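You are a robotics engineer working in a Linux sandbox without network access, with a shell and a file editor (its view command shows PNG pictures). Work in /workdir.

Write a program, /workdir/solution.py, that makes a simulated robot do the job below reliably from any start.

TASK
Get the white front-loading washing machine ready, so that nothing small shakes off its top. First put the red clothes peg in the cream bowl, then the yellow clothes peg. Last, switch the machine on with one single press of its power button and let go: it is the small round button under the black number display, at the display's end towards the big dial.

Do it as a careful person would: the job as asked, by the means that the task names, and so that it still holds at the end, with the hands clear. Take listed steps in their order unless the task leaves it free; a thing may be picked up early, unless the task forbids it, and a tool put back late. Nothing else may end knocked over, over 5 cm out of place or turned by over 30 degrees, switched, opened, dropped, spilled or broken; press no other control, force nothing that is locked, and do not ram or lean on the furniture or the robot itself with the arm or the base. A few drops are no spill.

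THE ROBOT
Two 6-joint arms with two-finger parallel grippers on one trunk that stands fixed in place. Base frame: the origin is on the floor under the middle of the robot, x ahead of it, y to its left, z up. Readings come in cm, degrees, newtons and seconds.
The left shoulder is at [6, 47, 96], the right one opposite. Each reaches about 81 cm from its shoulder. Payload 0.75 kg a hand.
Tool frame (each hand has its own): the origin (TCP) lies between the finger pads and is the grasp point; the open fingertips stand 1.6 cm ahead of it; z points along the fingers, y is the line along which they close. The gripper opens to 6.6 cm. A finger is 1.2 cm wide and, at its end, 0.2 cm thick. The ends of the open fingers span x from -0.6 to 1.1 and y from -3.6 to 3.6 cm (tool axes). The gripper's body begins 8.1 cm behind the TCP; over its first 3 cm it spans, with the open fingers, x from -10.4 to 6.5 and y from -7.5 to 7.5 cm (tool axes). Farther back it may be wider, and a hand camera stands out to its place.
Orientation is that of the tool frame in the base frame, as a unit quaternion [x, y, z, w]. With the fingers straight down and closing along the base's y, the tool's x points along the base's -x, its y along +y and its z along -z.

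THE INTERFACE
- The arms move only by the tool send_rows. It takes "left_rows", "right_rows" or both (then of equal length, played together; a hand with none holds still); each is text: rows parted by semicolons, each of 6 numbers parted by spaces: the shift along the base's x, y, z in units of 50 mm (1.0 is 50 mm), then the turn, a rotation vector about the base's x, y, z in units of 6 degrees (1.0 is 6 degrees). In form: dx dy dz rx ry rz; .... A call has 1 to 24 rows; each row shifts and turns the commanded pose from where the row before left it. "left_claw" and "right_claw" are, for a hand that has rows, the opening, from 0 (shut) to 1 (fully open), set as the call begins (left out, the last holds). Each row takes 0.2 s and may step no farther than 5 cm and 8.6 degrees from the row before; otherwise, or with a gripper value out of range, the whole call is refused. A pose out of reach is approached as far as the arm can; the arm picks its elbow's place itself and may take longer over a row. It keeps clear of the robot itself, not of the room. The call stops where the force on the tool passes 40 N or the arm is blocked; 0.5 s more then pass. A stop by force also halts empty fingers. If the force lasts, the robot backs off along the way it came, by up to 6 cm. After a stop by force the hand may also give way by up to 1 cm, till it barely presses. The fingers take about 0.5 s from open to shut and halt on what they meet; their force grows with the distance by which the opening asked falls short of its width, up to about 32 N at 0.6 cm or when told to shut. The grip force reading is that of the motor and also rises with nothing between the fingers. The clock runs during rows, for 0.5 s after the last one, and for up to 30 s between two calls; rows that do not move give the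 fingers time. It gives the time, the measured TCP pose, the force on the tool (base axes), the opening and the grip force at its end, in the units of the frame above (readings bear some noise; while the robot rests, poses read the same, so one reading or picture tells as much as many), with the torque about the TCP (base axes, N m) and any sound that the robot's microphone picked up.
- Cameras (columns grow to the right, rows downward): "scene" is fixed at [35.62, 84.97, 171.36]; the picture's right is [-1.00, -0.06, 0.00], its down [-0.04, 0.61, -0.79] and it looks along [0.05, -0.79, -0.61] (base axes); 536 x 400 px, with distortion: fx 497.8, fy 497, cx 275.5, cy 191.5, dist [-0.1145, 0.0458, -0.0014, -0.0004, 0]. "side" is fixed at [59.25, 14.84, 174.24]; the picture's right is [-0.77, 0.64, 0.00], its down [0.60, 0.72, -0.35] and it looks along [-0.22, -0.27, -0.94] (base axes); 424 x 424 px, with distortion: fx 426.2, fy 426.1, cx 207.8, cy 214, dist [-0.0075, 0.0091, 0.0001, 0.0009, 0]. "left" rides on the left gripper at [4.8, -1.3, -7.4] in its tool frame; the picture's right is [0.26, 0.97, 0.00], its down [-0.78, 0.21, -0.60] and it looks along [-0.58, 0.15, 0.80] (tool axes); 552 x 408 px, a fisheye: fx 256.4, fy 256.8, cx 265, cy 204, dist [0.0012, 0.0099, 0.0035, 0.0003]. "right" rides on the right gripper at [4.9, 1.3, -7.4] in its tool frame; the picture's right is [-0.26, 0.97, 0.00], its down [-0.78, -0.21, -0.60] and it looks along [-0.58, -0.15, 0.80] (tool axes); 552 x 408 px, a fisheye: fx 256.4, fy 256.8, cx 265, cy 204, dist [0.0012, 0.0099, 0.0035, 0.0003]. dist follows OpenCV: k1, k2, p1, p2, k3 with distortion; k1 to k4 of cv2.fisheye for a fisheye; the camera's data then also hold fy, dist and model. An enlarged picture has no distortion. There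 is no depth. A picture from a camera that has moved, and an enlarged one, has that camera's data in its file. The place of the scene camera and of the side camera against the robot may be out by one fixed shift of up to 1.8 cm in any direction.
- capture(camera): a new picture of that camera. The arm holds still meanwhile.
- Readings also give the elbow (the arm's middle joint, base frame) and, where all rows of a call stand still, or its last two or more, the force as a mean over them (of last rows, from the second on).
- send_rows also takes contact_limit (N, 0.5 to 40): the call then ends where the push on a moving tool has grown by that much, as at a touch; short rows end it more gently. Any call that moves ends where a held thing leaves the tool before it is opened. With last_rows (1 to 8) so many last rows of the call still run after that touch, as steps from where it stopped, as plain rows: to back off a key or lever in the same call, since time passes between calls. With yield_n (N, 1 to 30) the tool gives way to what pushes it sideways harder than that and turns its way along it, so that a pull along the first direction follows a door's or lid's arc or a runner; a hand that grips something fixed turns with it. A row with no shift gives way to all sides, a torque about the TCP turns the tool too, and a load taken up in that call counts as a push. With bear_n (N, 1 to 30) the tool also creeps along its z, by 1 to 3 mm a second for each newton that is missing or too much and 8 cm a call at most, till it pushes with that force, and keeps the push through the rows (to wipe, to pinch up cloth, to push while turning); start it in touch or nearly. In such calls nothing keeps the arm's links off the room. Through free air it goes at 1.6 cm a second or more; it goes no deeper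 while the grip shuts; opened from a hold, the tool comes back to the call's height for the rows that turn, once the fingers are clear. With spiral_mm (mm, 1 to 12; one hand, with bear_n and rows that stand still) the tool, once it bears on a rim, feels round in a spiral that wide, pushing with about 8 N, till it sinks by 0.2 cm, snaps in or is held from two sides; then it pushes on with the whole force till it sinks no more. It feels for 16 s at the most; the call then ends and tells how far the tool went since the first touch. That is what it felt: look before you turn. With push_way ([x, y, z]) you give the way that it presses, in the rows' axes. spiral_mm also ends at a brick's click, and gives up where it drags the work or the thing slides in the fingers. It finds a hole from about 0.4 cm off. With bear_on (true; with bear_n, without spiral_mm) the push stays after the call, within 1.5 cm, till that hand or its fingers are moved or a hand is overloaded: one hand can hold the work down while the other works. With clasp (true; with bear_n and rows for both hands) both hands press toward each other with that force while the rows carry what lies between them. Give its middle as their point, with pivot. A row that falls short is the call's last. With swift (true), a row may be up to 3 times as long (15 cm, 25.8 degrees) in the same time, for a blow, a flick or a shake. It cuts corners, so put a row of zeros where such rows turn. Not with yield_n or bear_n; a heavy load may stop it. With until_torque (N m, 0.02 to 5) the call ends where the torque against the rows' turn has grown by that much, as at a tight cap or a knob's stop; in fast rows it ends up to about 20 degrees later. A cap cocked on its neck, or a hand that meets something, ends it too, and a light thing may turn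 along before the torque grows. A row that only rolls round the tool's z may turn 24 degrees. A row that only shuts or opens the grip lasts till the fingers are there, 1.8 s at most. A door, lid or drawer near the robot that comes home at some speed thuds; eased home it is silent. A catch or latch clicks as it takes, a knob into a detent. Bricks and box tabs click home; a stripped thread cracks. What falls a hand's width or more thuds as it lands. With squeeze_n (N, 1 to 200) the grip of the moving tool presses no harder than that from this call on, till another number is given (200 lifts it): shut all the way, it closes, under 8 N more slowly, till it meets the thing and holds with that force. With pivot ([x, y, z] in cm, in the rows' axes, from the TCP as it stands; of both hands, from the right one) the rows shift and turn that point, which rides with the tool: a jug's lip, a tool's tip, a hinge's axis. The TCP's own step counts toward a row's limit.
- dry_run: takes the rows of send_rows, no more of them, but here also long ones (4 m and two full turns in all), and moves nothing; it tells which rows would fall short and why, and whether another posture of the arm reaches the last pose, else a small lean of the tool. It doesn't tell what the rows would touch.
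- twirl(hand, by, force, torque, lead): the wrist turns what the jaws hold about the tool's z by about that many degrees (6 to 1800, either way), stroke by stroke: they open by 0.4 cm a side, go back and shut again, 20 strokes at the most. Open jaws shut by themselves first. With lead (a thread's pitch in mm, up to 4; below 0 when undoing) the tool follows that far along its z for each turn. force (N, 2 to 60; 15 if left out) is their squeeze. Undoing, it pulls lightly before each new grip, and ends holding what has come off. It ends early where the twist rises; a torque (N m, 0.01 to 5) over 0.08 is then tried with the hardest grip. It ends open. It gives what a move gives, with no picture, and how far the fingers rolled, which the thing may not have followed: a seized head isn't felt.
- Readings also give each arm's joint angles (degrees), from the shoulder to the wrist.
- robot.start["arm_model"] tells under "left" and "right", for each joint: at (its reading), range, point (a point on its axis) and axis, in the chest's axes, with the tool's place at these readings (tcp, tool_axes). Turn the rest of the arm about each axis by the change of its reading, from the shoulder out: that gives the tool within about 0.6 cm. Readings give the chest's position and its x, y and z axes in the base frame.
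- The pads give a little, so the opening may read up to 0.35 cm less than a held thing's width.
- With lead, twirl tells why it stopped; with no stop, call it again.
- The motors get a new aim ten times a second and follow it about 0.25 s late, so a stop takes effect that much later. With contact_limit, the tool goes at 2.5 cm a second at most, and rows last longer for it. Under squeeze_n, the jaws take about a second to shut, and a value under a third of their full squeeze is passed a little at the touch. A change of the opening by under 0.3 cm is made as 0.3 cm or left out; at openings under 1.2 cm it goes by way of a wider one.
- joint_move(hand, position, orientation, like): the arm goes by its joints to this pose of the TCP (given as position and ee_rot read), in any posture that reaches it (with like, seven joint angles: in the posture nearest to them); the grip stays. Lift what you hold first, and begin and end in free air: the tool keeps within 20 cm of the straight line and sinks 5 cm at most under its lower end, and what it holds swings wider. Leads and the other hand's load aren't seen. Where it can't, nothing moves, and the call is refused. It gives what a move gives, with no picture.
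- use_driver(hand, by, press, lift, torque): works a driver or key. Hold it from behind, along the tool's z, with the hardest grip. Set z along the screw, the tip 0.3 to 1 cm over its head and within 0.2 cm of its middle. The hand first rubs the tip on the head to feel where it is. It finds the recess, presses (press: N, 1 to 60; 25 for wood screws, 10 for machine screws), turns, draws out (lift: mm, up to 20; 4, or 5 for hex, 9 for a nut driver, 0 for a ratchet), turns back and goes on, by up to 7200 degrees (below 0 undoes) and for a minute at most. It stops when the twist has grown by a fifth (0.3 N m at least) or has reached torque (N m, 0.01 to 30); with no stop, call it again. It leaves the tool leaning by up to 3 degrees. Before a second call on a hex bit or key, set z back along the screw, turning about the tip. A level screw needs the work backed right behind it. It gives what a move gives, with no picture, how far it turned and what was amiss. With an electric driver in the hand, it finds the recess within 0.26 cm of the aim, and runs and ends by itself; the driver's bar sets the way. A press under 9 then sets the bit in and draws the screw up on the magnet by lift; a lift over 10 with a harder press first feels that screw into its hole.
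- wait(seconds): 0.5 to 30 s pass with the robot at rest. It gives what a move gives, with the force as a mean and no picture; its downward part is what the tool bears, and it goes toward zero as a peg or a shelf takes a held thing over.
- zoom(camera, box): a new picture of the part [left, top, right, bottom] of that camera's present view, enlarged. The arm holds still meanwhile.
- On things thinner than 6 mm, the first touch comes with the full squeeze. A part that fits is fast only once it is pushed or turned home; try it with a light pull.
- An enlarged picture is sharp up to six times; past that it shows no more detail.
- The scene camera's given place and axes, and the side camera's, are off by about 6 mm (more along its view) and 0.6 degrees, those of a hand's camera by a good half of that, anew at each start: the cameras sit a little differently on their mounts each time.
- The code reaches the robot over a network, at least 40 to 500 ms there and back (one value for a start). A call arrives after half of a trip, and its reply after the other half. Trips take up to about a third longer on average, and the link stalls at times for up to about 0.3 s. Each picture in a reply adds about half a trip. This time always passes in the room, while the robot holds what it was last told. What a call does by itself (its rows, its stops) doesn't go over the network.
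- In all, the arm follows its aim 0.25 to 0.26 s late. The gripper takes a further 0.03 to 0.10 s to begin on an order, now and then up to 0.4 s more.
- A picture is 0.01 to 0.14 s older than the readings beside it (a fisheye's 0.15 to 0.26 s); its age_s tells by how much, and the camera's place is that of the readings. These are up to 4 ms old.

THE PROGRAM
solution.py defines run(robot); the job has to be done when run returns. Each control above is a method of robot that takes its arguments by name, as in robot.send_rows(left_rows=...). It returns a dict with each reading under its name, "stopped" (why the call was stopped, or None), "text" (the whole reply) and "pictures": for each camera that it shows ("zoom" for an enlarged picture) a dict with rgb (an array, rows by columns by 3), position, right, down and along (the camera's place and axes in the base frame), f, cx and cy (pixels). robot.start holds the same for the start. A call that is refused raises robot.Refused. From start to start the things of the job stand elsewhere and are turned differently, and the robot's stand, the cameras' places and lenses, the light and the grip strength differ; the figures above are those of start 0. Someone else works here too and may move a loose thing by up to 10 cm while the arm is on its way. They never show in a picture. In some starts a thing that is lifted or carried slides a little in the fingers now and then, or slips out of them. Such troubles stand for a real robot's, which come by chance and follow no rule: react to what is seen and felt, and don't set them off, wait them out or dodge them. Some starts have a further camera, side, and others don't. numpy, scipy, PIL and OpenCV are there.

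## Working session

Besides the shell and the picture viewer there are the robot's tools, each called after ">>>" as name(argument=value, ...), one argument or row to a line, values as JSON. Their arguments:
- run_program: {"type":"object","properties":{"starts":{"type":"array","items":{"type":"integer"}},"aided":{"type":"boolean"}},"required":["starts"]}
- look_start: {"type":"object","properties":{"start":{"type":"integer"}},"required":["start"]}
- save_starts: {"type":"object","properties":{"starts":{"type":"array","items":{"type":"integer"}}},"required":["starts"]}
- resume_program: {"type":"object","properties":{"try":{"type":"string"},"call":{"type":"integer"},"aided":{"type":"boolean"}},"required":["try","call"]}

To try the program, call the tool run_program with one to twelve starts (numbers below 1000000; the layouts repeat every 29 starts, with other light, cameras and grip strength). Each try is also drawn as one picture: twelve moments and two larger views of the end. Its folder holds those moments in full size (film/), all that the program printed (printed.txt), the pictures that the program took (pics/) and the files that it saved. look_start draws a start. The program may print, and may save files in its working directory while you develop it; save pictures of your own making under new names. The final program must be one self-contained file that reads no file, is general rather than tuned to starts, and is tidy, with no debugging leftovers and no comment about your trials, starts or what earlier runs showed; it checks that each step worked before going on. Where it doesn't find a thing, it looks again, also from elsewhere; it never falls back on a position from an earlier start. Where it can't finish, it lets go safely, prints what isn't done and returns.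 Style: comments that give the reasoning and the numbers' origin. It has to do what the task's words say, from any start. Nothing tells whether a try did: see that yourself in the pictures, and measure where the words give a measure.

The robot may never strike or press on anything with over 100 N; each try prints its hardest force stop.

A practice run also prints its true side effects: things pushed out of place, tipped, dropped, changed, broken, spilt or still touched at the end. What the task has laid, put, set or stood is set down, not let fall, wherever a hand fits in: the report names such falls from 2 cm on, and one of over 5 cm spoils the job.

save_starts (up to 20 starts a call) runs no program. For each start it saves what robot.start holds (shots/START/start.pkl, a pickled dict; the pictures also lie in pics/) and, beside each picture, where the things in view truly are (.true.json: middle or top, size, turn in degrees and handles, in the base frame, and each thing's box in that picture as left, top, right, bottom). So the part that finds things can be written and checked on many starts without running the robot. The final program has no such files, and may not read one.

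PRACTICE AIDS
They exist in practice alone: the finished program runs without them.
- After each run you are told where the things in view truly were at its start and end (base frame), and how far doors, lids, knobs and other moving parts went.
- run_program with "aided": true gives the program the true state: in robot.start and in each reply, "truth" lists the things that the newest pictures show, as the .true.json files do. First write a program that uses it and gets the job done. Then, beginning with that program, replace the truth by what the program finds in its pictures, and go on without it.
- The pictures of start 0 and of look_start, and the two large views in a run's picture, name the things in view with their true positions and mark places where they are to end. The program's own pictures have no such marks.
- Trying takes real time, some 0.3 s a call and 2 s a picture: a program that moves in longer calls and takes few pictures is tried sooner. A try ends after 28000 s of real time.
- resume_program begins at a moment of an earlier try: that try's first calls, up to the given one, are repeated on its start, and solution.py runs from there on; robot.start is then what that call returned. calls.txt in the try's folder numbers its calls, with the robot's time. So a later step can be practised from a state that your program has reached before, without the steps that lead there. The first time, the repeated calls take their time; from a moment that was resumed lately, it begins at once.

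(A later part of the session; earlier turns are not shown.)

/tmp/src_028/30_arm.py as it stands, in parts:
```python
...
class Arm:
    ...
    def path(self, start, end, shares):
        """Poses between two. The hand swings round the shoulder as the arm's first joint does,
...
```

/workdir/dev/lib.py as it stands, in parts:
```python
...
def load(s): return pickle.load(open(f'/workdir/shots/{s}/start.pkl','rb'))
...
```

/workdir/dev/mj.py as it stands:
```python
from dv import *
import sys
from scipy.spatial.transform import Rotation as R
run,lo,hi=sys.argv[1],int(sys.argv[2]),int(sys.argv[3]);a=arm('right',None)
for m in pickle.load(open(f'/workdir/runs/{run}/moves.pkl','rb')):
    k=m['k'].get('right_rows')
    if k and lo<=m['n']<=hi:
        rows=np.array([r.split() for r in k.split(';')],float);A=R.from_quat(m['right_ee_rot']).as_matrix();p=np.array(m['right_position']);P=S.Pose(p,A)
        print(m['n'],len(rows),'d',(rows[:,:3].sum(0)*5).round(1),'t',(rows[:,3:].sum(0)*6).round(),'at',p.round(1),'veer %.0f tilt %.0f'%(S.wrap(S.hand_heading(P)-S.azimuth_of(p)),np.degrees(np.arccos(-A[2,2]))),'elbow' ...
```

>>> run_program(
  starts=[22,24,15,3,17],
  aided=true,
)

```text
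start 22: the program ran to its end; ended at 227 s after 137 calls; force stops 0; side effects: clothes peg was let fall 3 cm into its place; picture: runs/029_start22/film.png
truly, at the start (base frame, cm): clothes peg middle [53.0, -17.4, 85.5], turned 41.0 degrees; crumb bowl middle [69.7, -9.1, 88.2], turned -70.0 degrees; clothes peg middle [58.6, 2.4, 85.5], turned -26.0 degrees; washing machine power button middle [39.2, -1.0, 76.0], slid to -0.0 (shut 0.0, open 0.2); clothes peg jaw middle [52.6, -16.7, 85.5], turned to -0.0 degrees (shut 0.0, open 14.0); washing machine start button middle [31.7, -8.4, 76.0], slid to -0.0 (shut 0.0, open 0.2); right laundry drawer middle [50.8, -39.5, 129.6], slid to 0.0 (shut 0.0, open 21.8); clothes peg jaw middle [59.1, 3.1, 85.5], turned to -0.0 degrees (shut 0.0, open 14.0); washing machine program dial middle [49.5, 10.6, 77.6], turned to 0.0 degrees (shut 0.0, open 315.0)
truly, at the end (base frame, cm): clothes peg middle [74.9, -8.0, 85.9], turned 29.0 degrees; crumb bowl middle [74.3, -7.1, 88.2], turned -59.0 degrees; clothes peg middle [53.3, -17.2, 85.5], turned 34.0 degrees; washing machine power button middle [39.2, -1.0, 76.0], slid to -0.0 (shut 0.0, open 0.2); clothes peg jaw middle [74.6, -7.2, 85.9], turned to -0.0 degrees (shut 0.0, open 14.0); clothes peg jaw middle [53.0, -16.4, 85.5], turned to -0.0 degrees (shut 0.0, open 14.0); bleach bottle middle [89.1, 4.2, 97.5], turned -135.0 degrees; washing powder box middle [74.8, 18.2, 97.5], turned -135.0 degrees; washing machine program dial middle [49.5, 10.6, 77.6], turned to 0.0 degrees (shut 0.0, open 315.0); washing machine soap drawer middle [68.8, 16.9, 77.0], slid to 0.0 (shut 0.0, open 20.0); washing machine start button middle [31.7, -8.4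, 76.0], slid to -0.0 (shut 0.0, open 0.2); right laundry drawer middle [50.8, -39.5, 129.6], slid to 0.0 (shut 0.0, open 21.8)
truly, parts that move: washing machine power button slides from 0 (shut) to 2 (open) mm: -0 at the start, -0 to -0 on the way, -0 at the end; clothes peg jaw turns from 0 (shut) to 14 (open) degrees: -0 at the start, -0 to -0 on the way, -0 at the end; washing machine start button slides from 0 (shut) to 2 (open) mm: -0 at the start, -0 to -0 on the way, -0 at the end; right laundry drawer slides from 0 (shut) to 218 (open) mm: 0 at the start, 0 to 0 on the way, 0 at the end; clothes peg jaw turns from 0 (shut) to 14 (open) degrees: -0 at the start, -0 to -0 on the way, -0 at the end; washing machine program dial turns from 0 (shut) to 315 (open) degrees: 0 at the start, 0 to 0 on the way, 0 at the end; washing machine soap drawer slides from 0 (shut) to 200 (open) mm: 0 at the start, 0 to 0 on the way, 0 at the end; clothes peg jaw turns from 0 (shut) to 14 (open) degrees: -0 at the start, -0 to -0 on the way, -0 at the end
 was.
  CALL 137 None None
Traceback (most recent call last):
  File "solution.py", line 1452, in run
    try: _run0(spy)
         ~~~~~^^^^^
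  File "solution.py", line 1418, in run
    clear_top(top)
    ~~~~~~~~~^^^^^
  File "solution.py", line 1404, in clear_top
    persist(lambda attempt: put_away(top, colour, attempt), 8)
    ~~~~~~~^^^^^^^^^^^^^^^^^^^^^^^^^^^^^^^^^^^^^^^^^^^^^^^^^^^
  File "solution.py", line 1369, in persist
    return step(attempt)
  File "solution.py", line 1404, in <lambda>
    persist(lambda attempt: put_away(top, colour, attempt), 8)
                            ~~~~~~~~^^^^^^^^^^^^^^^^^^^^^^
  File "solution.py", line 1258, in put_away
    if not len(arm.held) and top.shows_in_bowl(colour):
                             ~~~~~~~~~~~~~~~~~^^^^^^^^
  File "solution.py", line 845, in shows_in_bowl
    print("in", colour[0], round(area, 1), np.percentile(strength, [50, 85, 97]) if colour == "yellow" else "")  #DBG
                                           ~~~~~~~~~~~~~^^^^^^^^^^^^^^^^^^^^^^^^
IndexError: index -1 is out of bounds for axis 0 with size 0

calls 137 views 35

start 24: the program ran to its end; ended at 343 s after 192 calls; force stops 0; side effects: crumb bowl was pushed out of place; clothes peg was let fall 4 cm into its place; clothes peg was let fall 4 cm into its place; picture: runs/029_start24/film.png
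truly, at the start (base frame, cm): clothes peg middle [52.9, -27.0, 85.5], turned 13.0 degrees; crumb bowl middle [76.0, -20.0, 88.2], turned -155.0 degrees; clothes peg middle [60.7, -10.9, 85.5], turned -1.0 degrees; right laundry drawer middle [54.4, -43.1, 129.6], slid to 0.0 (shut 0.0, open 21.8); washing machine start button middle [35.3, -11.9, 76.0], slid to -0.0 (shut 0.0, open 0.2); clothes peg jaw middle [52.9, -26.1, 85.5], turned to -0.0 degrees (shut 0.0, open 14.0); washing machine program dial middle [53.1, 7.0, 77.6], turned to 0.0 degrees (shut 0.0, open 315.0); clothes peg jaw middle [60.9, -10.1, 85.5], turned to -0.0 degrees (shut 0.0, open 14.0)
truly, at the end (base frame, cm): clothes peg middle [81.8, -18.5, 85.9], turned 5.0 degrees; crumb bowl middle [81.5, -17.6, 88.2], turned -149.0 degrees; clothes peg middle [82.1, -19.2, 86.1], turned 7.0 degrees; washing machine power button middle [42.7, -4.5, 76.0], slid to -0.0 (shut 0.0, open 0.2); washing machine start button middle [35.3, -11.9, 76.0], slid to -0.0 (shut 0.0, open 0.2); washing machine program dial middle [53.1, 7.0, 77.6], turned to 0.0 degrees (shut 0.0, open 315.0); right laundry drawer middle [54.4, -43.1, 129.6], slid to 0.0 (shut 0.0, open 21.8)
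truly, parts that move: right laundry drawer slides from 0 (shut) to 218 (open) mm: 0 at the start, 0 to 0 on the way, 0 at the end; washing machine start button slides from 0 (shut) to 2 (open) mm: -0 at the start, -0 to -0 on the way, -0 at the end; clothes peg jaw turns from 0 (shut) to 14 (open) degrees: -0 at the start, -0 to -0 on the way, -0 at the end; washing machine program dial turns from 0 (shut) to 315 (open) degrees: 0 at the start, 0 to 0 on the way, 0 at the end; clothes peg jaw turns from 0 (shut) to 14 (open) degrees: -0 at the start, -0 to -0 on the way, -0 at the end; clothes peg jaw turns from 0 (shut) to 14 (open) degrees: -0 at the start, -0 to -0 on the way, -0 at the end; washing machine power button slides from 0 (shut) to 2 (open) mm: -0 at the start, -0 to 2 on the way, -0 at the end; washing machine soap drawer slides from 0 (shut) to 200 (open) mm: 0 at the start, 0 to 0 on the way, 0 at the end
  CALL 23 None None
bowl [ 76.39 -21.4 ] [ 81.69 -19.15] 0.69
HOOK 74.90042544284286 81.0 80.74469201166201
grasp r [ 53.  -27.5] 12 [0.5, 0.0, 30.0, 0.0, 3.8] 0.0
   shut 1.06 True [ 0.23 -0.36  0.1 ]
bowl [ 81.79 -19.15] [ 81.54 -19.25] 0.26
laid [ 53.02 -27.48] 22
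grasp r [ 53.  -27.5] 22 [2.4, 0.0, 0.0, 0.0, 3.8] 0.0
   shut 0.87 True [ 0.01 -0.2   0.06]
release 5.0 tilt 72 58.8
  CALL 94 None None
in r 2.6 
grasp y [ 61.  -11.7] -2 [0.5, 0.0, 40.0, 0.0, 3.8] 0.0
   shut 1.1 True [0.05 0.03 0.13]
bowl [ 81.64 -18.95] [ 81.49 -19.2 ] 0.29
laid [ 53.02 -27.48] 18
grasp y [ 53.  -27.5] 18 [2.4, 0.0, 10.0, 0.0, 3.8] 0.0
   shut 0.84 True [ 0.25 -0.55  0.01]
release 5.3 tilt 74 58.9
   at [-0.05 -0.    1.24]
  CALL 158 None None
in y 5.3 [0.26 0.31 0.57]
  CALL 187 None click
   pressed 1 0.05 [-0.42  0.03 -0.35]
lit 0.42
Both pegs are in the bowl, and the machine is on.
calls 192 views 49

start 15: the program ran to its end; ended at 437 s after 238 calls; force stops 1, the hardest at 40 N; side effects: crumb bowl was pushed out of place; clothes peg was let fall 3 cm into its place; clothes peg was let fall 3 cm into its place; picture: runs/029_start15/film.png
truly, at the start (base frame, cm): clothes peg middle [55.8, -24.4, 85.5], turned -127.0 degrees; crumb bowl middle [74.1, -16.5, 88.2], turned 72.0 degrees; clothes peg middle [60.9, -8.2, 85.5], turned 160.0 degrees; washing machine power button middle [39.2, -1.0, 76.0], slid to -0.0 (shut 0.0, open 0.2); washing machine start button middle [31.7, -8.4, 76.0], slid to -0.0 (shut 0.0, open 0.2); washing machine program dial middle [49.5, 10.6, 77.6], turned to 0.0 degrees (shut 0.0, open 315.0); right laundry drawer middle [50.8, -39.5, 129.6], slid to 0.0 (shut 0.0, open 21.8); clothes peg jaw middle [60.5, -9.0, 85.5], turned to -0.0 degrees (shut 0.0, open 14.0); clothes peg jaw middle [56.3, -25.1, 85.5], turned to -0.0 degrees (shut 0.0, open 14.0)
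truly, at the end (base frame, cm): clothes peg middle [80.1, -14.3, 85.9], turned 33.0 degrees; crumb bowl middle [80.0, -14.1, 88.2], turned 80.0 degrees; clothes peg middle [79.6, -12.9, 86.7], turned 30.0 degrees; washing machine power button middle [39.2, -1.0, 76.0], slid to -0.0 (shut 0.0, open 0.2); washing machine start button middle [31.7, -8.4, 76.0], slid to -0.0 (shut 0.0, open 0.2); washing machine program dial middle [49.5, 10.6, 77.6], turned to 0.0 degrees (shut 0.0, open 315.0); right laundry drawer middle [50.8, -39.5, 129.6], slid to 0.0 (shut 0.0, open 21.8); clothes peg jaw middle [79.8, -13.5, 85.9], turned to -0.0 degrees (shut 0.0, open 14.0)
truly, parts that move: washing machine power button slides from 0 (shut) to 2 (open) mm: -0 at the start, -0 to 2 on the way, -0 at the end; washing machine start button slides from 0 (shut) to 2 (open) mm: -0 at the start, -0 to -0 on the way, -0 at the end; washing machine program dial turns from 0 (shut) to 315 (open) degrees: 0 at the start, 0 to 0 on the way, 0 at the end; right laundry drawer slides from 0 (shut) to 218 (open) mm: 0 at the start, 0 to 0 on the way, 0 at the end; clothes peg jaw turns from 0 (shut) to 14 (open) degrees: -0 at the start, -0 to -0 on the way, -0 at the end; clothes peg jaw turns from 0 (shut) to 14 (open) degrees: -0 at the start, -0 to -0 on the way, -0 at the end; washing machine soap drawer slides from 0 (shut) to 200 (open) mm: 0 at the start, 0 to 0 on the way, 0 at the end; washing machine drum turns from 0 (shut) to 120 (open) degrees: 0 at the start, 0 to 0 on the way, 0 at the end
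bowl [ 73.24 -15.3 ] [ 79.39 -13.  ] 0.66
HOOK 74.3375473669774 81.0 80.61084455449223
grasp r [ 55.3 -23.8] -127 [0.5, 180.0, 45.0, 0.0, 3.8] 0.0
   shut 1.15 True [ 0.13 -0.04  0.1 ]
bowl [ 79.09 -13.  ] [ 78.99 -12.85] 0.39
laid [ 55.13 -23.74] -56
grasp r [ 55.1 -23.7] -56 [2.4, 0.0, 0.0, 0.0, 3.8] 0.0
  CALL 68 stopped in row 13 (right hand): the force on the tool passed its limit None
Trying again, since the right arm was stopped (stopped in row 13 (right hand): the force on the tool passed its limit at 40 N (the readings are from after the stop); the commanded pose is now the measured one).
in r 0.0 
in r 0.0 
grasp r [ 54.8 -24.1] -55 [2.4, 0.0, 0.0, 0.0, 3.8] 0.0
   shut 0.84 True [-0.05  0.01  0.1 ]
laid [ 54.85 -24.13] 26
grasp r [ 54.8 -24.1] 26 [2.4, 0.0, 5.0, 0.0, 3.8] 0.0
   shut 0.85 True [-0.08 -0.14  0.09]
release 5.0 tilt 72 59.0
   at [0.07 0.11 1.01]
  CALL 142 None None
in r 3.4 
grasp y [59.7 -7.5] 161 [0.5, 190.0, 50.0, 0.0, 4.1] 0.0
   shut 1.12 True [ 0.09 -0.18  0.58]
laid [ 54.59 -24.49] 111
grasp y [ 54.6 -24.5] 111 [2.4, 0.0, 10.0, 0.0, 3.8] 0.0
   shut 0.85 True [0.03 0.02 0.68]
release 5.3 tilt 74 58.8
   at [-0.02 -0.07  1.31]
in y 1.1 [0.21 0.24 0.26]
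in y 4.8 [0.21 0.26 0.45]
  CALL 233 None click
   pressed 1 0.07 [-0.62  0.08 -0.5 ]
lit 0.36
Both pegs are in the bowl, and the machine is on.
calls 238 views 64

start 3: the program ran to its end; ended at 384 s after 208 calls; force stops 0; side effects: crumb bowl was pushed out of place; clothes peg was let fall 4 cm into its place; clothes peg was let fall 4 cm into its place; picture: runs/029_start3/film.png
truly, at the start (base frame, cm): clothes peg middle [51.6, -24.2, 85.5], turned 2.0 degrees; crumb bowl middle [75.2, -21.9, 88.2], turned -13.0 degrees; clothes peg middle [57.8, -8.6, 85.5], turned 152.0 degrees; washing machine power button middle [39.2, -1.0, 76.0], slid to -0.0 (shut 0.0, open 0.2); clothes peg jaw middle [51.7, -23.4, 85.5], turned to -0.0 degrees (shut 0.0, open 14.0); washing machine start button middle [31.7, -8.4, 76.0], slid to -0.0 (shut 0.0, open 0.2); right laundry drawer middle [50.8, -39.5, 129.6], slid to 0.0 (shut 0.0, open 21.8); clothes peg jaw middle [57.3, -9.3, 85.5], turned to -0.0 degrees (shut 0.0, open 14.0); washing machine program dial middle [49.5, 10.6, 77.6], turned to 0.0 degrees (shut 0.0, open 315.0)
truly, at the end (base frame, cm): clothes peg middle [82.8, -20.9, 85.9], turned 15.0 degrees; crumb bowl middle [82.7, -20.4, 88.2], turned -4.0 degrees; clothes peg middle [83.1, -21.4, 85.9], turned 22.0 degrees; washing machine power button middle [39.2, -1.0, 76.0], slid to -0.0 (shut 0.0, open 0.2); washing machine start button middle [31.7, -8.4, 76.0], slid to -0.0 (shut 0.0, open 0.2); right laundry drawer middle [50.8, -39.5, 129.6], slid to 0.0 (shut 0.0, open 21.8); washing machine program dial middle [49.5, 10.6, 77.6], turned to 0.0 degrees (shut 0.0, open 315.0)
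truly, parts that move: washing machine power button slides from 0 (shut) to 2 (open) mm: -0 at the start, -0 to 2 on the way, -0 at the end; clothes peg jaw turns from 0 (shut) to 14 (open) degrees: -0 at the start, -0 to -0 on the way, -0 at the end; washing machine start button slides from 0 (shut) to 2 (open) mm: -0 at the start, -0 to -0 on the way, -0 at the end; right laundry drawer slides from 0 (shut) to 218 (open) mm: 0 at the start, 0 to 0 on the way, 0 at the end; clothes peg jaw turns from 0 (shut) to 14 (open) degrees: -0 at the start, -0 to -0 on the way, -0 at the end; washing machine program dial turns from 0 (shut) to 315 (open) degrees: 0 at the start, 0 to 0 on the way, 0 at the end; washing machine soap drawer slides from 0 (shut) to 200 (open) mm: 0 at the start, 0 to 0 on the way, 0 at the end; clothes peg jaw turns from 0 (shut) to 14 (open) degrees: -0 at the start, -0 to -0 on the way, -0 at the end
  CALL 24 None None
  CALL 25 None None
  CALL 27 None None
bowl [ 75.64 -21.1 ] [ 83.09 -19.5 ] 0.82
HOOK 74.3000783332888 81.0 81.94207725545353
grasp r [ 52.  -23.3] 3 [0.5, 0.0, 30.0, 0.0, 3.8] 0.0
   shut 1.05 True [ 0.2  -0.21  0.07]
  CALL 56 stopped in row 7 (right hand): the arm was blocked; the commanded pose None
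Trying again, since the right arm was stopped (stopped in row 7 (right hand): the arm was blocked; the commanded pose is now the measured one).
laid [ 51.87 -23.39] 23
grasp r [ 51.9 -23.4] 23 [1.5, 0.0, 0.0, 0.0, 3.8] 0.0
   shut 0.95 True [ 0.13 -0.31  0.09]
release 5.9 tilt 74 58.9
in r 0.6 
in r 2.4 
grasp y [57.7 -8.4] 153 [0.5, 190.0, 50.0, 0.0, 4.1] 0.0
   shut 1.11 True [ 0.   -0.05  0.02]
laid [ 51.73 -23.42] 113
grasp y [ 51.7 -23.4] 113 [1.5, 0.0, 0.0, 0.0, 3.8] 0.0
grasp y [ 52.4 -24.5] 111 [1.5, 0.0, 0.0, 0.0, 3.8] 0.0
   shut 0.95 True [-0.04 -0.02  0.07]
release 5.9 tilt 74 58.7
in y 1.1 [0.24 0.27 0.3 ]
in y 4.2 [0.22 0.27 0.42]
  CALL 203 None click
   pressed 1 0.04 [-0.78  0.06 -0.46]
lit 0.42
Both pegs are in the bowl, and the machine is on.
calls 208 views 54

start 17: the program ran to its end; ended at 353 s after 192 calls; force stops 0; side effects: clothes peg was let fall 2 cm into its place; picture: runs/029_start17/film.png
truly, at the start (base frame, cm): clothes peg middle [53.5, -16.8, 85.5], turned -107.0 degrees; crumb bowl middle [75.0, -17.6, 88.2], turned -83.0 degrees; clothes peg middle [57.7, -8.8, 85.5], turned 76.0 degrees; washing machine power button middle [39.2, -1.0, 76.0], slid to -0.0 (shut 0.0, open 0.2); right laundry drawer middle [50.8, -39.5, 129.6], slid to 0.0 (shut 0.0, open 21.8); clothes peg jaw middle [54.2, -17.1, 85.5], turned to -0.0 degrees (shut 0.0, open 14.0); washing machine start button middle [31.7, -8.4, 76.0], slid to -0.0 (shut 0.0, open 0.2); clothes peg jaw middle [56.9, -8.5, 85.5], turned to -0.0 degrees (shut 0.0, open 14.0); washing machine program dial middle [49.5, 10.6, 77.6], turned to 0.0 degrees (shut 0.0, open 315.0)
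truly, at the end (base frame, cm): clothes peg middle [78.0, -17.4, 85.6], turned 18.0 degrees; crumb bowl middle [77.9, -17.1, 88.2], turned -72.0 degrees; clothes peg middle [78.4, -16.9, 86.8], turned -65.0 degrees; washing machine power button middle [39.2, -1.0, 76.0], slid to -0.0 (shut 0.0, open 0.2); washing machine start button middle [31.7, -8.4, 76.0], slid to -0.0 (shut 0.0, open 0.2); washing machine program dial middle [49.5, 10.6, 77.6], turned to 0.0 degrees (shut 0.0, open 315.0); right laundry drawer middle [50.8, -39.5, 129.6], slid to 0.0 (shut 0.0, open 21.8); clothes peg jaw middle [78.2, -17.3, 86.4], turned to -0.0 degrees (shut 0.0, open 14.0); clothes peg jaw middle [78.6, -17.0, 87.6], turned to -0.0 degrees (shut 0.0, open 14.0)
truly, parts that move: washing machine power button slides from 0 (shut) to 2 (open) mm: -0 at the start, -0 to 1.7 on the way, -0 at the end; right laundry drawer slides from 0 (shut) to 218 (open) mm: 0 at the start, 0 to 0 on the way, 0 at the end; clothes peg jaw turns from 0 (shut) to 14 (open) degrees: -0 at the start, -0 to -0 on the way, -0 at the end; washing machine start button slides from 0 (shut) to 2 (open) mm: -0 at the start, -0 to -0 on the way, -0 at the end; clothes peg jaw turns from 0 (shut) to 14 (open) degrees: -0 at the start, -0 to -0 on the way, -0 at the end; washing machine program dial turns from 0 (shut) to 315 (open) degrees: 0 at the start, 0 to 0 on the way, 0 at the end; washing machine soap drawer slides from 0 (shut) to 200 (open) mm: 0 at the start, 0 to 0 on the way, 0 at the end; clothes peg jaw turns from 0 (shut) to 14 (open) degrees: 0 at the start, 0 to 0 on the way, 0 at the end
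bowl [ 76.74 -18.5 ] [ 79.69 -18.  ] 0.71
HOOK 76.26505779673285 79.0 79.19075661172408
grasp r [ 55.5 -17.7] -108 [0.5, 180.0, 30.0, 0.0, 3.8] 0.0
   shut 1.18 True [ 0.08 -0.06  0.17]
laid [ 55.4  -17.45] 123
grasp r [ 55.4 -17.5] 123 [2.4, 0.0, 0.0, -6.0, 3.8] 0.0
   shut 0.81 True [-0.23 -0.12  0.05]
release 4.6 tilt 66 58.6
in r 0.2 
in r 3.1 
grasp y [58.9 -9.3] 76 [0.5, 0.0, 40.0, 0.0, 3.8] 0.0
   shut 1.03 True [0.11 0.07 0.1 ]
bowl [ 79.29 -18.1 ] [ 79.59 -18.1 ] 0.37
laid [ 55.4  -17.45] 36
grasp y [ 55.4 -17.5] 36 [2.4, 0.0, 15.0, 0.0, 3.8] 0.0
   shut 0.82 True [ 0.36 -0.54  0.06]
release 5.0 tilt 70 58.5
in y 7.9 [0.21 0.26 0.49]
  CALL 187 None click
   pressed 1 0.01 [-0.67 -0.06 -0.34]
lit 0.4
Both pegs are in the bowl, and the machine is on.
calls 192 views 52
```

```bash
cd /workdir/dev; head -40 /workdir/runs/029_start22/printed.txt | cut -c1-220; echo; python3 mj.py 029_start22 100 137 | cut -c1-220
```

```text
  CALL 22 None None
bowl [69.39 -9.15] [73.79 -7.3 ] 0.82
HOOK 73.83007549174033 79.0 78.69596618780503
grasp r [ 52.4 -17. ] 41 [0.5, 0.0, 30.0, 0.0, 3.8] 0.0
   shut 1.1 True [ 0.08 -0.27 -0.08]
laid [ 52.33 -16.93] 31
grasp r [ 52.3 -16.9] 31 [2.4, 0.0, 5.0, 0.0, 3.8] 0.0
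   shut 0.83 True [ 0.46 -0.65 -0.03]
release 4.7 tilt 68 58.7
in r 4.0 
grasp y [58.7  3. ] -26 [0.5, 50.0, 50.0, 0.0, 5.3] 0.0
   shut 1.1 True [ 0.03 -0.01  0.03]
laid [ 52.33 -16.93] 34
grasp y [ 52.3 -16.9] 34 [2.4, 0.0, 15.0, 0.0, 3.8] 0.0
  CALL 133 None None
Trying again, since the yellow peg is no longer where it was.
  CALL 137 None None
Traceback (most recent call last):
  File "solution.py", line 1452, in run
    try: _run0(spy)
         ~~~~~^^^^^
  File "solution.py", line 1418, in run
    clear_top(top)
    ~~~~~~~~~^^^^^
  File "solution.py", line 1404, in clear_top
    persist(lambda attempt: put_away(top, colour, attempt), 8)
    ~~~~~~~^^^^^^^^^^^^^^^^^^^^^^^^^^^^^^^^^^^^^^^^^^^^^^^^^^^
  File "solution.py", line 1369, in persist
    return step(attempt)
  File "solution.py", line 1404, in <lambda>
    persist(lambda attempt: put_away(top, colour, attempt), 8)
                            ~~~~~~~~^^^^^^^^^^^^^^^^^^^^^^
  File "solution.py", line 1258, in put_away
    if not len(arm.held) and top.shows_in_bowl(colour):
                             ~~~~~~~~~~~~~~~~~^^^^^^^^
  File "solution.py", line 845, in shows_in_bowl
    print("in", colour[0], round(area, 1), np.percentile(strength, [50, 85, 97]) if colour == "yellow" else "")  #DBG
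                                           ~~~~~~~~~~~~~^^^^^^^^^^^^^^^^^^^^^^^^

101 11 d [ 3.6  1.5 -4.5] t [-0. -0. -1.] at [55.   1.6 92.3] veer -20 tilt 50 elbow [22.49, -27.19, 112.52] model [ 22.5 -27.3 112.5] [ 50.  46.   0.  58. -36.  33.  49.] 
102 8 d [ 0.1  0.1 -1.3] t [0. 0. 0.] at [55.2  1.7 91. ] veer -20 tilt 51 elbow [22.8, -26.98, 111.9] model [ 22.7 -27.  112. ] [ 50.  47.   0.  58. -38.  32.  50.] 
105 11 d [ 3.6  1.1 -1.4] t [-0. -0. -0.] at [58.7  2.7 89.6] veer -19 tilt 51 elbow [25.02, -25.8, 107.3] model [ 25.  -25.8 107.3] [ 48.  57.   0.  42. -31.  36.  42.] 
106 8 d [ 0.1  0.1 -1.3] t [0. 0. 0.] at [58.8  2.8 88.4] veer -19 tilt 51 elbow [25.2, -25.71, 106.59] model [ 25.1 -25.7 106.7] [ 48.  58.   0.  42. -32.  35.  43.] 
107 2 d [ 0.   0.  -0.3] t [0. 0. 0.] at [58.9  2.8 88. ] veer -19 tilt 51 elbow [25.21, -25.59, 106.4] model [ 25.2 -25.6 106.4] [ 48.  59.   0.  42. -32.  35.  43.] 
108 2 d [ 0.   0.  -0.3] t [0. 0. 0.] at [58.9  2.8 87.7] veer -19 tilt 51 elbow [25.21, -25.61, 106.3] model [ 25.2 -25.6 106.3] [ 48.  59.   0.  42. -32.  35.  44.] 
109 2 d [ 0.   0.  -0.3] t [0. 0. 0.] at [58.9  2.8 87.4] veer -19 tilt 51 elbow [25.3, -25.5, 106.19] model [ 25.3 -25.5 106.2] [ 48.  59.   0.  42. -33.  34.  44.] 
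110 2 d [ 0.   0.  -0.3] t [0. 0. 0.] at [58.9  2.8 87. ] veer -19 tilt 51 elbow [25.3, -25.5, 106.19] model [ 25.3 -25.6 106.2] [ 48.  59.   0.  43. -33.  34.  45.] 
111 2 d [ 0.   0.  -0.3] t [0. 0. 0.] at [58.9  2.8 87. ] veer -19 tilt 51 elbow [25.3, -25.49, 106.09] model [ 25.3 -25.5 106.1] [ 48.  59.   0.  43. -34.  34.  45.] 
112 2 d [0.  0.  0.2] t [0. 0. 0.] at [58.9  2.8 87. ] veer -19 tilt 51 elbow [25.3, -25.49, 106.09] model [ 25.3 -25.5 106.2] [ 48.  59.   0.  43. -34.  33.  45.] 
113 5 d [0. 0. 0.] t [0. 0. 0.] at [58.9  2.8 87. ] veer -19 tilt 51 elbow [25.28, -25.49, 106.21] model [ 25.3 -25.5 106.2] [ 48.  59.   0.  43. -33.  34.  45.] 
114 6 d [0. 0. 3.] t [0. 0. 0.] at [58.6  2.5 87.4] veer -19 tilt 49 elbow [25.28, -25.49, 106.21] model [ 25.3 -25.6 106.3] [ 48.  59.   0.  41. -30.  37.  41.] 
115 13 d [ 0.4  0.5 10.9] t [ 6. -6.  0.] at [59.5  3.5 97. ] veer -19 tilt 55 elbow [24.7, -26.19, 108.29] model [ 24.7 -26.2 108.3] [ 48.  55.   0.  35. -28.  40.  38.] 
116 2 d [-2.1 -2.3  0. ] t [0. 0. 0.] at [57.5  1.2 97.8] veer -19 tilt 56 elbow [22.89, -28.3, 113.28] model [ 22.8 -28.3 113.4] [ 48.  44.   0.  54. -34.  32.  46.] 
117 10 d [  7.9 -13.4  -1.4] t [-11.  12.   7.] at [ 65.2 -12.3  98.8] veer 0 tilt 43 elbow [27.69, -34.42, 113.5] model [ 27.7 -34.4 113.5] [30. 44.  0. 46.  1. 48. -1.] 
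119 13 d [-12.5  -4.4  -2.4] t [ 4. -7.  4.] at [ 52.9 -16.8  97.2] veer 1 tilt 51 elbow [17.59, -39.78, 123.39] model [ 17.5 -39.8 123.4] [ 32.  15.   0. 102.  10.  13. -11.] 
121 12 d [-0.2 -0.3 -7.9] t [-1.  1. -0.] at [ 52.6 -17.   89.6] veer 1 tilt 49 elbow [20.31, -38.01, 121.5] model [ 20.3 -38.  121.5] [ 32.  22.   0. 106.  33.   3. -34.] 
122 8 d [ 0.3  0.3 -1.2] t [0. 0. 0.] at [ 52.8 -16.8  88.5] veer 1 tilt 49 elbow [21.0, -37.49, 120.91] model [ 20.9 -37.5 120.9] [ 32.  24.   0. 106.  42.   2. -43.] 
123 2 d [ 0.   0.  -0.3] t [0. 0. 0.] at [ 52.8 -16.7  88.2] veer 1 tilt 49 elbow [21.1, -37.39, 120.8] model [ 21.1 -37.4 120.8] [ 32.  25.   0. 106.  52.   2. -53.] 
124 2 d [ 0.   0.  -0.3] t [0. 0. 0.] at [ 52.8 -16.7  87.8] veer 1 tilt 48 elbow [21.31, -37.3, 120.68] model [ 21.3 -37.3 120.7] [ 32.  25.   0. 106.  61.   2. -62.] 
125 2 d [ 0.   0.  -0.3] t [0. 0. 0.] at [ 52.8 -16.7  87.7] veer 1 tilt 48 elbow [21.38, -37.32, 120.6] model [ 21.3 -37.3 120.6] [ 32.  25.   0. 106.  67.   2. -68.] 
126 2 d [ 0.   0.  -0.3] t [0. 0. 0.] at [ 52.8 -16.8  87.2] veer 1 tilt 48 elbow [21.62, -37.21, 120.41] model [ 21.5 -37.2 120.5] [ 32.  26.   0. 106.  75.   2. -76.] 
127 2 d [ 0.   0.  -0.3] t [0. 0. 0.] at [ 52.8 -16.8  87. ] veer 1 tilt 48 elbow [21.72, -37.1, 120.3] model [ 21.7 -37.2 120.3] [ 32.  26.   0. 106.  85.   2. -86.] 
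128 2 d [ 0.   0.  -0.3] t [0. 0. 0.] at [ 52.9 -16.8  86.9] veer 1 tilt 48 elbow [21.72, -37.1, 120.3] model [ 21.7 -37.1 120.3] [ 32.  26.   0. 106.  96.   2. -97.] 
129 2 d [ 0.   0.  -0.3] t [0. 0. 0.] at [ 53.  -16.8  86.6] veer 2 tilt 49 elbow [21.9, -36.99, 120.1] model [ 21.9 -37.  120.1] [  32.   27.    0.  106.  137.    3. -139.] 
130 2 d [0.  0.  0.4] t [0. 0. 0.] at [ 53.  -16.9  86.6] veer 1 tilt 49 elbow [21.9, -36.99, 120.1] model [ 21.9 -37.1 120.1] [  32.   27.    0.  106.  143.    3. -144.] 
131 5 d [0. 0. 0.] t [0. 0. 0.] at [ 53.  -16.8  86.6] veer 1 tilt 49 elbow [21.9, -36.99, 120.1] model [ 21.9 -37.  120.1] [  32.   27.    0.  106.  141.    3. -142.] 
132 15 d [ 1.2  0.8 12.8] t [  7. -11.   0.] at [ 54.  -16.2  96.8] veer 1 tilt 60 elbow [18.2, -39.39, 123.01] model [ 18.2 -39.4 123. ] [  32.   17.    0.  105.  136.    3. -137.] 
133 14 d [-2.5 -1.5 -2.3] t [-26.  38.   0.] at [ 53.9 -16.3  96.9] veer 1 tilt 59 elbow [18.1, -39.4, 123.01] model [ 18.1 -39.4 123. ] [  32.   17.    0.  105.  127.    2. -128.] 
135 9 d [13.7  5.4  2.4] t [ 14. -23.  -3.] at [ 67.7 -10.9 100.6] veer 1 tilt 87 elbow [27.08, -34.89, 114.5] model [ 27.1 -34.9 114.5] [  30.   42.    0.   74.  175.   22. -175.] 
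137 19 d [-26.3 -19.5  -0.5] t [-1.  2. -5.] at [ 66.4 -12.1  98.6] veer 1 tilt 85 elbow [26.7, -35.31, 115.2] model [ 26.7 -35.3 115.2] [  29.   40.    0.   80.  175.   25. -175.] 
```

```bash
cd /workdir/dev; python3 mj.py 029_start15 64 71 | cut -c1-220; echo; python3 mj.py 029_start3 50 60 | cut -c1-220
```

```text
64 2 d [0.  0.  0.3] t [0. 0. 0.] at [ 56.  -25.1  85.9] veer 98 tilt 44 elbow [34.8, -41.79, 105.02] model [ 34.7 -41.8 105. ] [  10.   62.    0.   37.   40.  100. -109.] 
65 5 d [0. 0. 0.] t [0. 0. 0.] at [ 55.8 -25.3  85.9] veer 98 tilt 44 elbow [34.72, -41.8, 105.09] model [ 34.7 -41.8 105.1] [  10.   62.    0.   38.   40.  100. -109.] 
66 13 d [ 1.3  0.3 11. ] t [  2. -11.   0.] at [ 57.3 -24.9  94.2] veer 98 tilt 40 elbow [33.39, -41.9, 108.51] model [ 33.4 -41.9 108.5] [  10.   55.    0.   33.   39.  101. -108.] 
67 2 d [-3.3 -0.6  0. ] t [0. 0. 0.] at [ 54.2 -25.4  95. ] veer 97 tilt 40 elbow [30.5, -42.41, 113.78] model [ 30.5 -42.5 113.8] [  11.   43.    0.   54.   38.   94. -113.] 
68 24 d [ 1.   0.2 -0.8] t [-14.   8. -88.] at [ 54.1 -25.3  93.1] veer 76 tilt 34 elbow [27.19, -42.48, 117.59] model [ 27.2 -42.5 117.6] [ 12.  34.   0.  72.  36.  75. -98.] STOP
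69 6 d [0.4 0.1 3.8] t [ 1. -4.  0.] at [ 54.5 -25.   94.2] veer 76 tilt 35 elbow [27.19, -42.48, 117.59] model [ 27.2 -42.5 117.6] [ 12.  34.   0.  70.  36.  76. -98.] 
70 24 d [11.5 12.   1. ] t [ 10.   1. -71.] at [ 66.2 -13.6  97.8] veer -1 tilt 43 elbow [27.92, -34.49, 113.29] model [ 27.9 -34.5 113.3] [30. 44.  0. 48. -4. 45.  2.] 
71 7 d [ 2.8 -5.2  0. ] t [ 0. -0. -5.] at [ 69.  -18.3  97.8] veer -1 tilt 44 elbow [28.99, -36.11, 112.9] model [ 29.  -36.1 112.9] [25. 45.  0. 46. -4. 46.  3.] 

50 2 d [ 0.   0.  -0.3] t [0. 0. 0.] at [ 52.5 -23.9  86.8] veer -22 tilt 30 elbow [21.29, -37.28, 120.59] model [ 21.3 -37.3 120.6] [ 32.  25.   0.  98. -28.  34.  48.] 
51 2 d [ 0.   0.  -0.3] t [0. 0. 0.] at [ 52.5 -23.9  86.8] veer -22 tilt 30 elbow [21.29, -37.28, 120.59] model [ 21.3 -37.3 120.6] [ 32.  25.   0.  98. -29.  34.  48.] 
52 2 d [0.  0.  0.2] t [0. 0. 0.] at [ 52.5 -23.9  86.8] veer -22 tilt 30 elbow [21.29, -37.28, 120.59] model [ 21.3 -37.3 120.6] [ 32.  25.   0.  98. -29.  33.  48.] 
53 5 d [0. 0. 0.] t [0. 0. 0.] at [ 52.6 -24.   86.8] veer -22 tilt 31 elbow [21.3, -37.41, 120.6] model [ 21.3 -37.4 120.7] [ 32.  25.   0.  98. -29.  33.  48.] 
54 6 d [0. 0. 3.] t [0. 0. 0.] at [ 51.9 -24.3  87.4] veer -22 tilt 28 elbow [20.97, -37.61, 120.89] model [ 21.  -37.6 120.9] [ 32.  24.   0.  98. -26.  37.  45.] 
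55 17 d [ 1.6  1.  15.1] t [  9. -14.   0.] at [ 54.1 -22.7 102.3] veer -22 tilt 42 elbow [16.3, -40.52, 124.1] model [ 16.3 -40.5 124.1] [ 32.  12.   0.  91. -24.  40.  43.] 
56 10 d [15.7 -1.7  0.1] t [-8.  1. 16.] at [ 62.3 -22.6 103.2] veer -9 tilt 41 elbow [22.71, -39.01, 120.4] model [ 22.6 -39.  120.4] [26. 26.  0. 68. -9. 46. 16.] STOP
57 24 d [ 7.9 -2.  -5.1] t [-3. -1.  6.] at [ 69.7 -25.   99.1] veer 2 tilt 42 elbow [28.58, -39.01, 114.9] model [ 28.6 -39.  115. ] [19. 40.  0. 52. -1. 46. -2.] 
58 1 d [0. 0. 0.] t [0. 0. 0.] at [ 69.8 -24.9  99.1] veer 2 tilt 42 elbow [28.69, -39.0, 114.9] model [ 28.7 -39.  114.9] [19. 41.  0. 51. -1. 46. -2.] 
60 16 d [-17.9   0.9  -2.7] t [-4. 11.  3.] at [ 52.1 -24.1  96.7] veer -2 tilt 31 elbow [17.41, -41.0, 123.71] model [ 17.4 -41.  123.7] [28. 14.  0. 95. -6. 40.  6.] 
```

View /workdir/runs/029_start22/film.png

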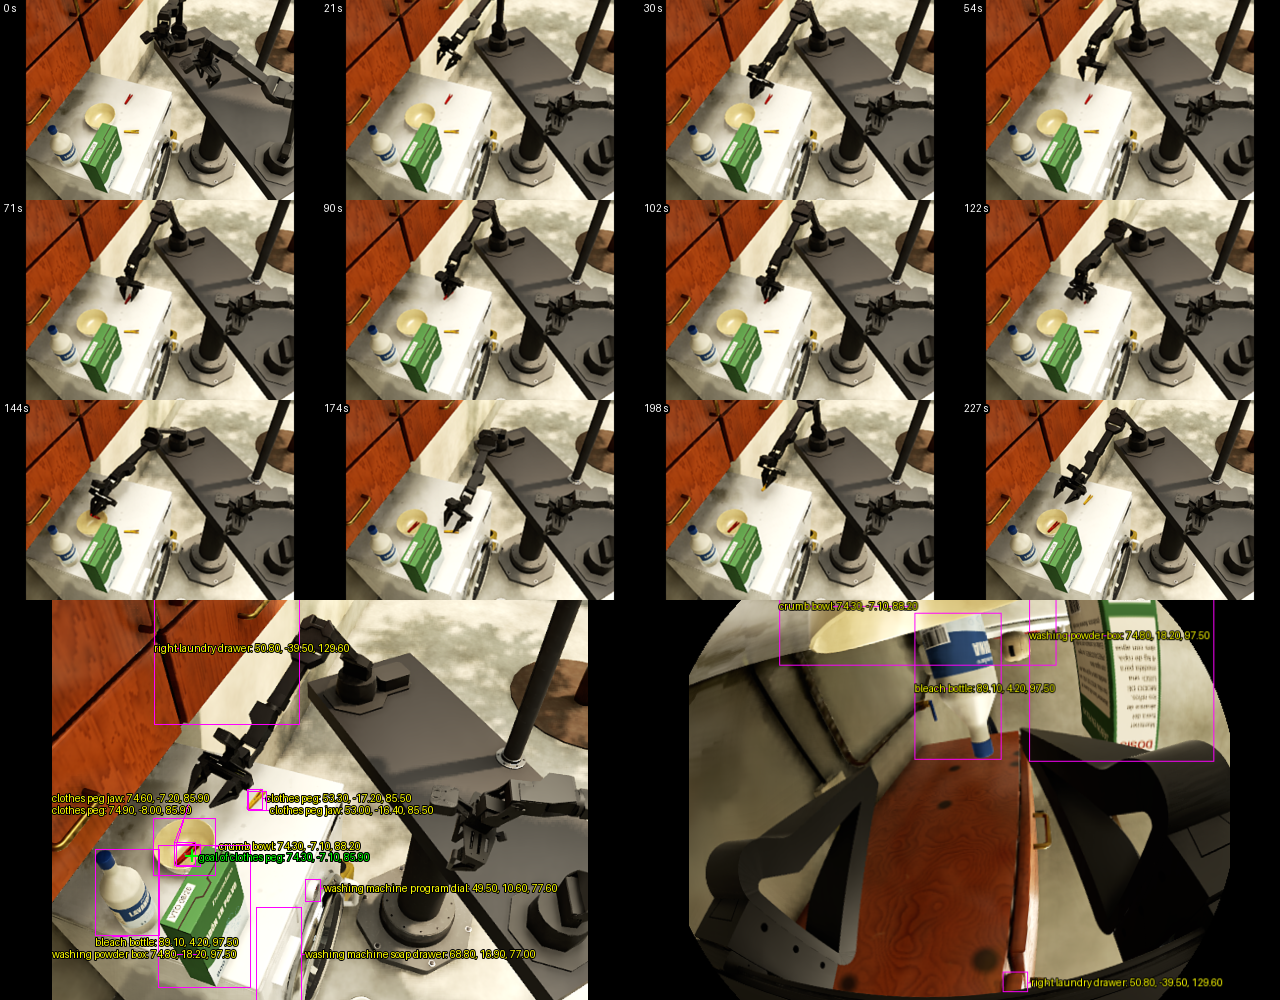

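```bash
cd /workdir/runs; sed -n 20,30p 029_start3/calls.txt | cut -c1-400; cd ../dev; python3 mj.py 029_start3 21 34 | cut -c1-200; python3 - <<'E'
import sys,glob;sys.path.insert(0,'/workdir/dev')
from dv import *
for f in sorted(glob.glob('/workdir/runs/02[1-9]*/moves.pkl')):
    M=pickle.load(open(f,'rb'));J=np.array([m['right_joint angles'] for m in M]);L=np.array([m['left_joint angles'] for m in M])
    i=np.argmin(J[:,5]);k=np.argmax(abs(J[:,4]))
    if J[i,5]<20 or abs(J[k,4])>85 or L[:,5].min()<12:print(f.split('/')[-2],'min pitch',J[i,5],'roll there',J[i,4],'call',M[i]['n'],np.round(M[i]['right_position']),'max roll',J[k,4],'left',L[:,5].min(),abs(L[:,4]).max())
E
```

```text
20 24.4 s capture
21 28.7 s send_rows
22 28.9 s capture
23 32.4 s send_rows
24 34.2 s send_rows
25 35.7 s send_rows
26 37.8 s send_rows
27 39.2 s send_rows
28 44.7 s send_rows
29 46.9 s send_rows
30 48.2 s send_rows
21 13 d [20.6  6.  -1.5] t [-3.  8.  3.] at [ 69.7 -23.8  96.6] veer 2 tilt 41 elbow [29.39, -38.4, 113.81] model [ 29.4 -38.5 113.8] [20. 43.  0. 50. -0. 46. -2.] 
23 11 d [-4.2 -1.1 -2.2] t [  6. -15.   1.] at [ 65.8 -24.9  94.6] veer 2 tilt 56 elbow [25.01, -40.09, 118.9] model [ 25.  -40.1 118.9] [ 20.  30.   0.  86.   9.   7. -12.] 
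24 8 d [ 0.2  0.2 -4.7] t [ 1. -1.  0.] at [ 66.  -24.8  92.8] veer 2 tilt 58 elbow [25.81, -39.79, 118.2] model [ 25.7 -39.8 118.2] [ 20.  32.   0.  88.  30.   2. -33.] 
25 7 d [-0.2  0.3 -2.9] t [0. 0. 0.] at [ 65.9 -24.6  92.2] veer 2 tilt 58 elbow [25.9, -39.6, 118.0] model [ 25.9 -39.6 118. ] [ 20.  33.   0.  88.  36.   1. -39.] 
26 7 d [-0.  -0.  -2.4] t [0. 0. 0.] at [ 65.8 -24.2  89.9] veer 1 tilt 58 elbow [26.61, -39.09, 117.21] model [ 26.6 -39.1 117.2] [21. 35.  0. 89.  6. -2. -8.] 
27 10 d [ 0.4 -0.4  0. ] t [0. 0. 0.] at [ 65.6 -24.7  89.4] veer 2 tilt 57 elbow [26.7, -39.21, 117.19] model [ 26.7 -39.3 117.2] [20. 35.  0. 89. -5. -0.  2.] 
28 24 d [7.9 2.9 0. ] t [0. 0. 0.] at [ 73.6 -21.7  90.7] veer 2 tilt 58 elbow [31.2, -37.71, 110.68] model [ 31.1 -37.7 110.7] [20. 50.  0. 58.  3. 14. -6.] 
29 7 d [0.8 0.3 0. ] t [0. 0. 0.] at [ 74.5 -21.4  90.5] veer 2 tilt 58 elbow [31.69, -37.5, 109.51] model [ 31.7 -37.5 109.6] [20. 52.  0. 54.  3. 16. -6.] 
30 3 d [-0.4 -0.2  0. ] t [0. 0. 0.] at [ 74.3 -21.5  90. ] veer 2 tilt 57 elbow [31.69, -37.5, 109.51] model [ 31.7 -37.5 109.6] [20. 52.  0. 54.  3. 16. -6.] 
31 5 d [-3.7 -1.4  0. ] t [0. 0. 0.] at [ 70.4 -23.   88.4] veer 2 tilt 56 elbow [29.81, -38.2, 113.1] model [ 29.8 -38.2 113.1] [20. 45.  0. 72.  6.  8. -8.] 
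32 16 d [ 1.1  0.4 13.5] t [  4. -10.  -0.] at [ 72.  -22.4 101.2] veer 2 tilt 66 elbow [27.6, -39.01, 116.21] model [ 27.5 -39.  116.2] [20. 38.  0. 66.  4. 10. -7.] 
33 9 d [-3.  -1.3 -1.3] t [-10.  27.  -1.] at [ 68.8 -24.  103. ] veer 2 tilt 41 elbow [28.5, -38.7, 114.89] model [ 28.5 -38.7 114.9] [20. 40.  0. 43. -1. 56. -2.] 
021_start18 min pitch 12.8 roll there -20.1 call 17 [ 49. -29.  98.] max roll -50.9 left 25.4 54.5
021_start23 min pitch 13.2 roll there -18.5 call 17 [ 50. -30.  99.] max roll -37.3 left 70.6 2.4
021_start25 min pitch 12.3 roll there -13.9 call 17 [ 50. -29.  99.] max roll -46.0 left 14.8 99.7
021_start26 min pitch 15.8 roll there -23.5 call 17 [ 49. -31.  98.] max roll -53.5 left 19.8 81.9
021_start27 min pitch 11.5 roll there -27.7 call 16 [ 50. -30.  98.] max roll -39.9 left 23.6 62.0
021_start28 min pitch 12.4 roll there -20.4 call 15 [ 50. -30.  98.] max roll -38.7 left 18.5 85.2
021_start29 min pitch 12.8 roll there -19.4 call 17 [ 50. -30.  98.] max roll -37.9 left 22.4 67.8
021_start34 min pitch 14.6 roll there -23.4 call 17 [ 49. -30.  98.] max roll -40.5 left 21.9 64.8
021_start48 min pitch 11.1 roll there -17.9 call 15 [ 50. -29.  99.] max roll -46.1 left 21.7 66.7
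021_start50 min pitch 12.6 roll there -20.9 call 18 [ 50. -29.  99.] max roll -51.5 left 21.0 84.3
022_start23 min pitch 13.1 roll there -18.4 call 17 [ 49. -30.  98.] max roll -37.4 left 18.4 84.1
022_start30 min pitch 7.6 roll there 10.9 call 51 [ 78. -30.  97.] max roll -38.4 left 23.4 69.1
022_start31 min pitch 11.6 roll there -20.0 call 18 [ 50. -29.  99.] max roll -37.4 left 15.1 85.3
022_start32 min pitch 13.4 roll there -22.8 call 17 [ 50. -30.  99.] max roll -55.8 left 21.1 85.9
022_start33 min pitch 13.9 roll there -20.8 call 17 [ 49. -30.  98.] max roll -38.4 left 25.0 76.7
022_start35 min pitch 14.4 roll there -17.1 call 17 [ 49. -30.  98.] max roll -38.1 left 17.1 87.0
022_start36 min pitch 12.8 roll there -16.9 call 18 [ 49. -29.  98.] max roll -36.5 left 22.0 81.7
022_start37 min pitch 13.2 roll there -19.5 call 16 [ 50. -30.  99.] max roll -51.6 left 27.7 60.8
022_start38 min pitch 13.6 roll there -6.4 call 4 [ 31. -22.  96.] max roll -38.9 left 25.8 63.9
022_start48 min pitch 11.0 roll there -19.5 call 15 [ 50. -29.  99.] max roll -46.5 left 20.4 69.4
023_start13 min pitch 13.1 roll there -19.2 call 18 [ 50. -30.  99.] max roll -50.6 left 22.0 80.8
023_start19 min pitch 10.7 roll there -21.3 call 207 [ 50. -29.  98.] max roll -39.4 left 70.3 2.5
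023_start20 min pitch 12.5 roll there -18.6 call 16 [ 50. -29.  99.] max roll -38.4 left 18.4 85.5
024_start0 min pitch 13.4 roll there -19.5 call 17 [ 50. -30.  99.] max roll -38.2 left 24.3 65.9
024_start10 min pitch 14.7 roll there -19.8 call 18 [ 49. -30.  98.] max roll 48.6 left 70.5 2.9
024_start20 min pitch 6.3 roll there 62.7 call 356 [ 50. -27.  88.] max roll 64.7 left 70.1 2.7
024_start23 min pitch 12.5 roll there 27.8 call 113 [ 49. -27.  87.] max roll -37.5 left 18.8 84.2
024_start3 min pitch 13.7 roll there -22.9 call 17 [ 49. -30.  99.] max roll -56.2 left 70.9 2.8
025_start10 min pitch 11.2 roll there 8.4 call 86 [ 76. -23.  96.] max roll 54.4 left 20.0 85.8
025_start17 min pitch 11.8 roll there 8.2 call 140 [ 74. -20.  96.] max roll -38.5 left 20.0 84.6
025_start20 min pitch 12.8 roll there -16.8 call 16 [ 50. -29.  99.] max roll 48.8 left 19.0 86.0
025_start3 min pitch 13.6 roll there -22.3 call 17 [ 49. -30.  99.] max roll -54.5 left 17.8 83.8
026_start19 min pitch 11.7 roll there -18.3 call 15 [ 50. -29.  99.] max roll -38.6 left 22.5 66.9
026_start20 min pitch 12.8 roll there -17.0 call 16 [ 50. -29.  99.] max roll 51.8 left 17.4 85.1
026_start21 min pitch 12.4 roll there -18.4 call 17 [ 50. -29.  99.] max roll 47.3 left 70.8 2.6
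026_start4 min pitch 14.0 roll there -20.0 call 17 [ 49. -30.  98.] max roll -38.3 left 19.6 78.7
027_start1 min pitch 7.9 roll there 9.6 call 113 [ 78. -30.  97.] max roll -38.2 left 71.1 2.9
027_start13 min pitch -8.7 roll there 3.5 call 176 [ 50. -20.  87.] max roll -38.2 left 22.3 83.0
027_start15 min pitch 2.4 roll there -6.5 call 72 [ 53. -16.  87.] max roll 65.7 left 16.6 86.5
027_start22 min pitch 12.2 roll there -19.5 call 16 [ 50. -29.  99.] max roll 47.4 left 20.2 88.1
027_start7 min pitch 13.0 roll there -18.2 call 18 [ 49. -29.  99.] max roll -36.5 left 22.3 80.4
028_start100 min pitch 13.0 roll there -18.9 call 17 [ 50. -30.  99.] max roll -38.3 left 23.5 83.6
028_start101 min pitch 14.5 roll there -23.6 call 16 [ 49. -30.  98.] max roll -38.5 left 17.3 85.9
028_start102 min pitch 11.3 roll there -23.0 call 17 [ 50. -29.  99.] max roll 66.6 left 15.6 86.8
028_start103 min pitch 11.4 roll there -16.8 call 16 [ 50. -29.  99.] max roll -37.3 left 18.7 84.1
028_start104 min pitch 11.4 roll there 11.7 call 85 [ 74. -20.  96.] max roll 41.0 left 22.0 84.3
028_start105 min pitch 12.9 roll there -17.5 call 16 [ 49. -29.  99.] max roll -51.0 left 24.4 50.8
028_start106 min pitch 11.7 roll there -14.9 call 15 [ 50. -29.  99.] max roll -44.3 left 19.8 69.2
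028_start107 min pitch 12.7 roll there -18.3 call 18 [ 50. -30.  99.] max roll -38.4 left 18.0 83.2
028_start108 min pitch 12.9 roll there -18.3 call 18 [ 50. -29.  99.] max roll -51.6 left 20.3 85.7
028_start109 min pitch 12.1 roll there -18.8 call 16 [ 50. -30.  99.] max roll -38.4 left 20.1 86.3
029_start15 min pitch 2.1 roll there 43.9 call 24 [ 64. -20.  90.] max roll 65.7 left 15.8 84.9
029_start17 min pitch 5.0 roll there 11.2 call 27 [ 67. -22.  89.] max roll -41.0 left 21.0 83.8
029_start22 min pitch 0.9 roll there 26.1 call 23 [ 61. -14.  90.] max roll 175.1 left 70.1 2.6
029_start24 min pitch 0.9 roll there 17.3 call 24 [ 67. -25.  90.] max roll -38.5 left 19.5 71.5
029_start3 min pitch -4.1 roll there -0.2 call 101 [ 77. -22. 100.] max roll -57.3 left 16.9 83.2
```

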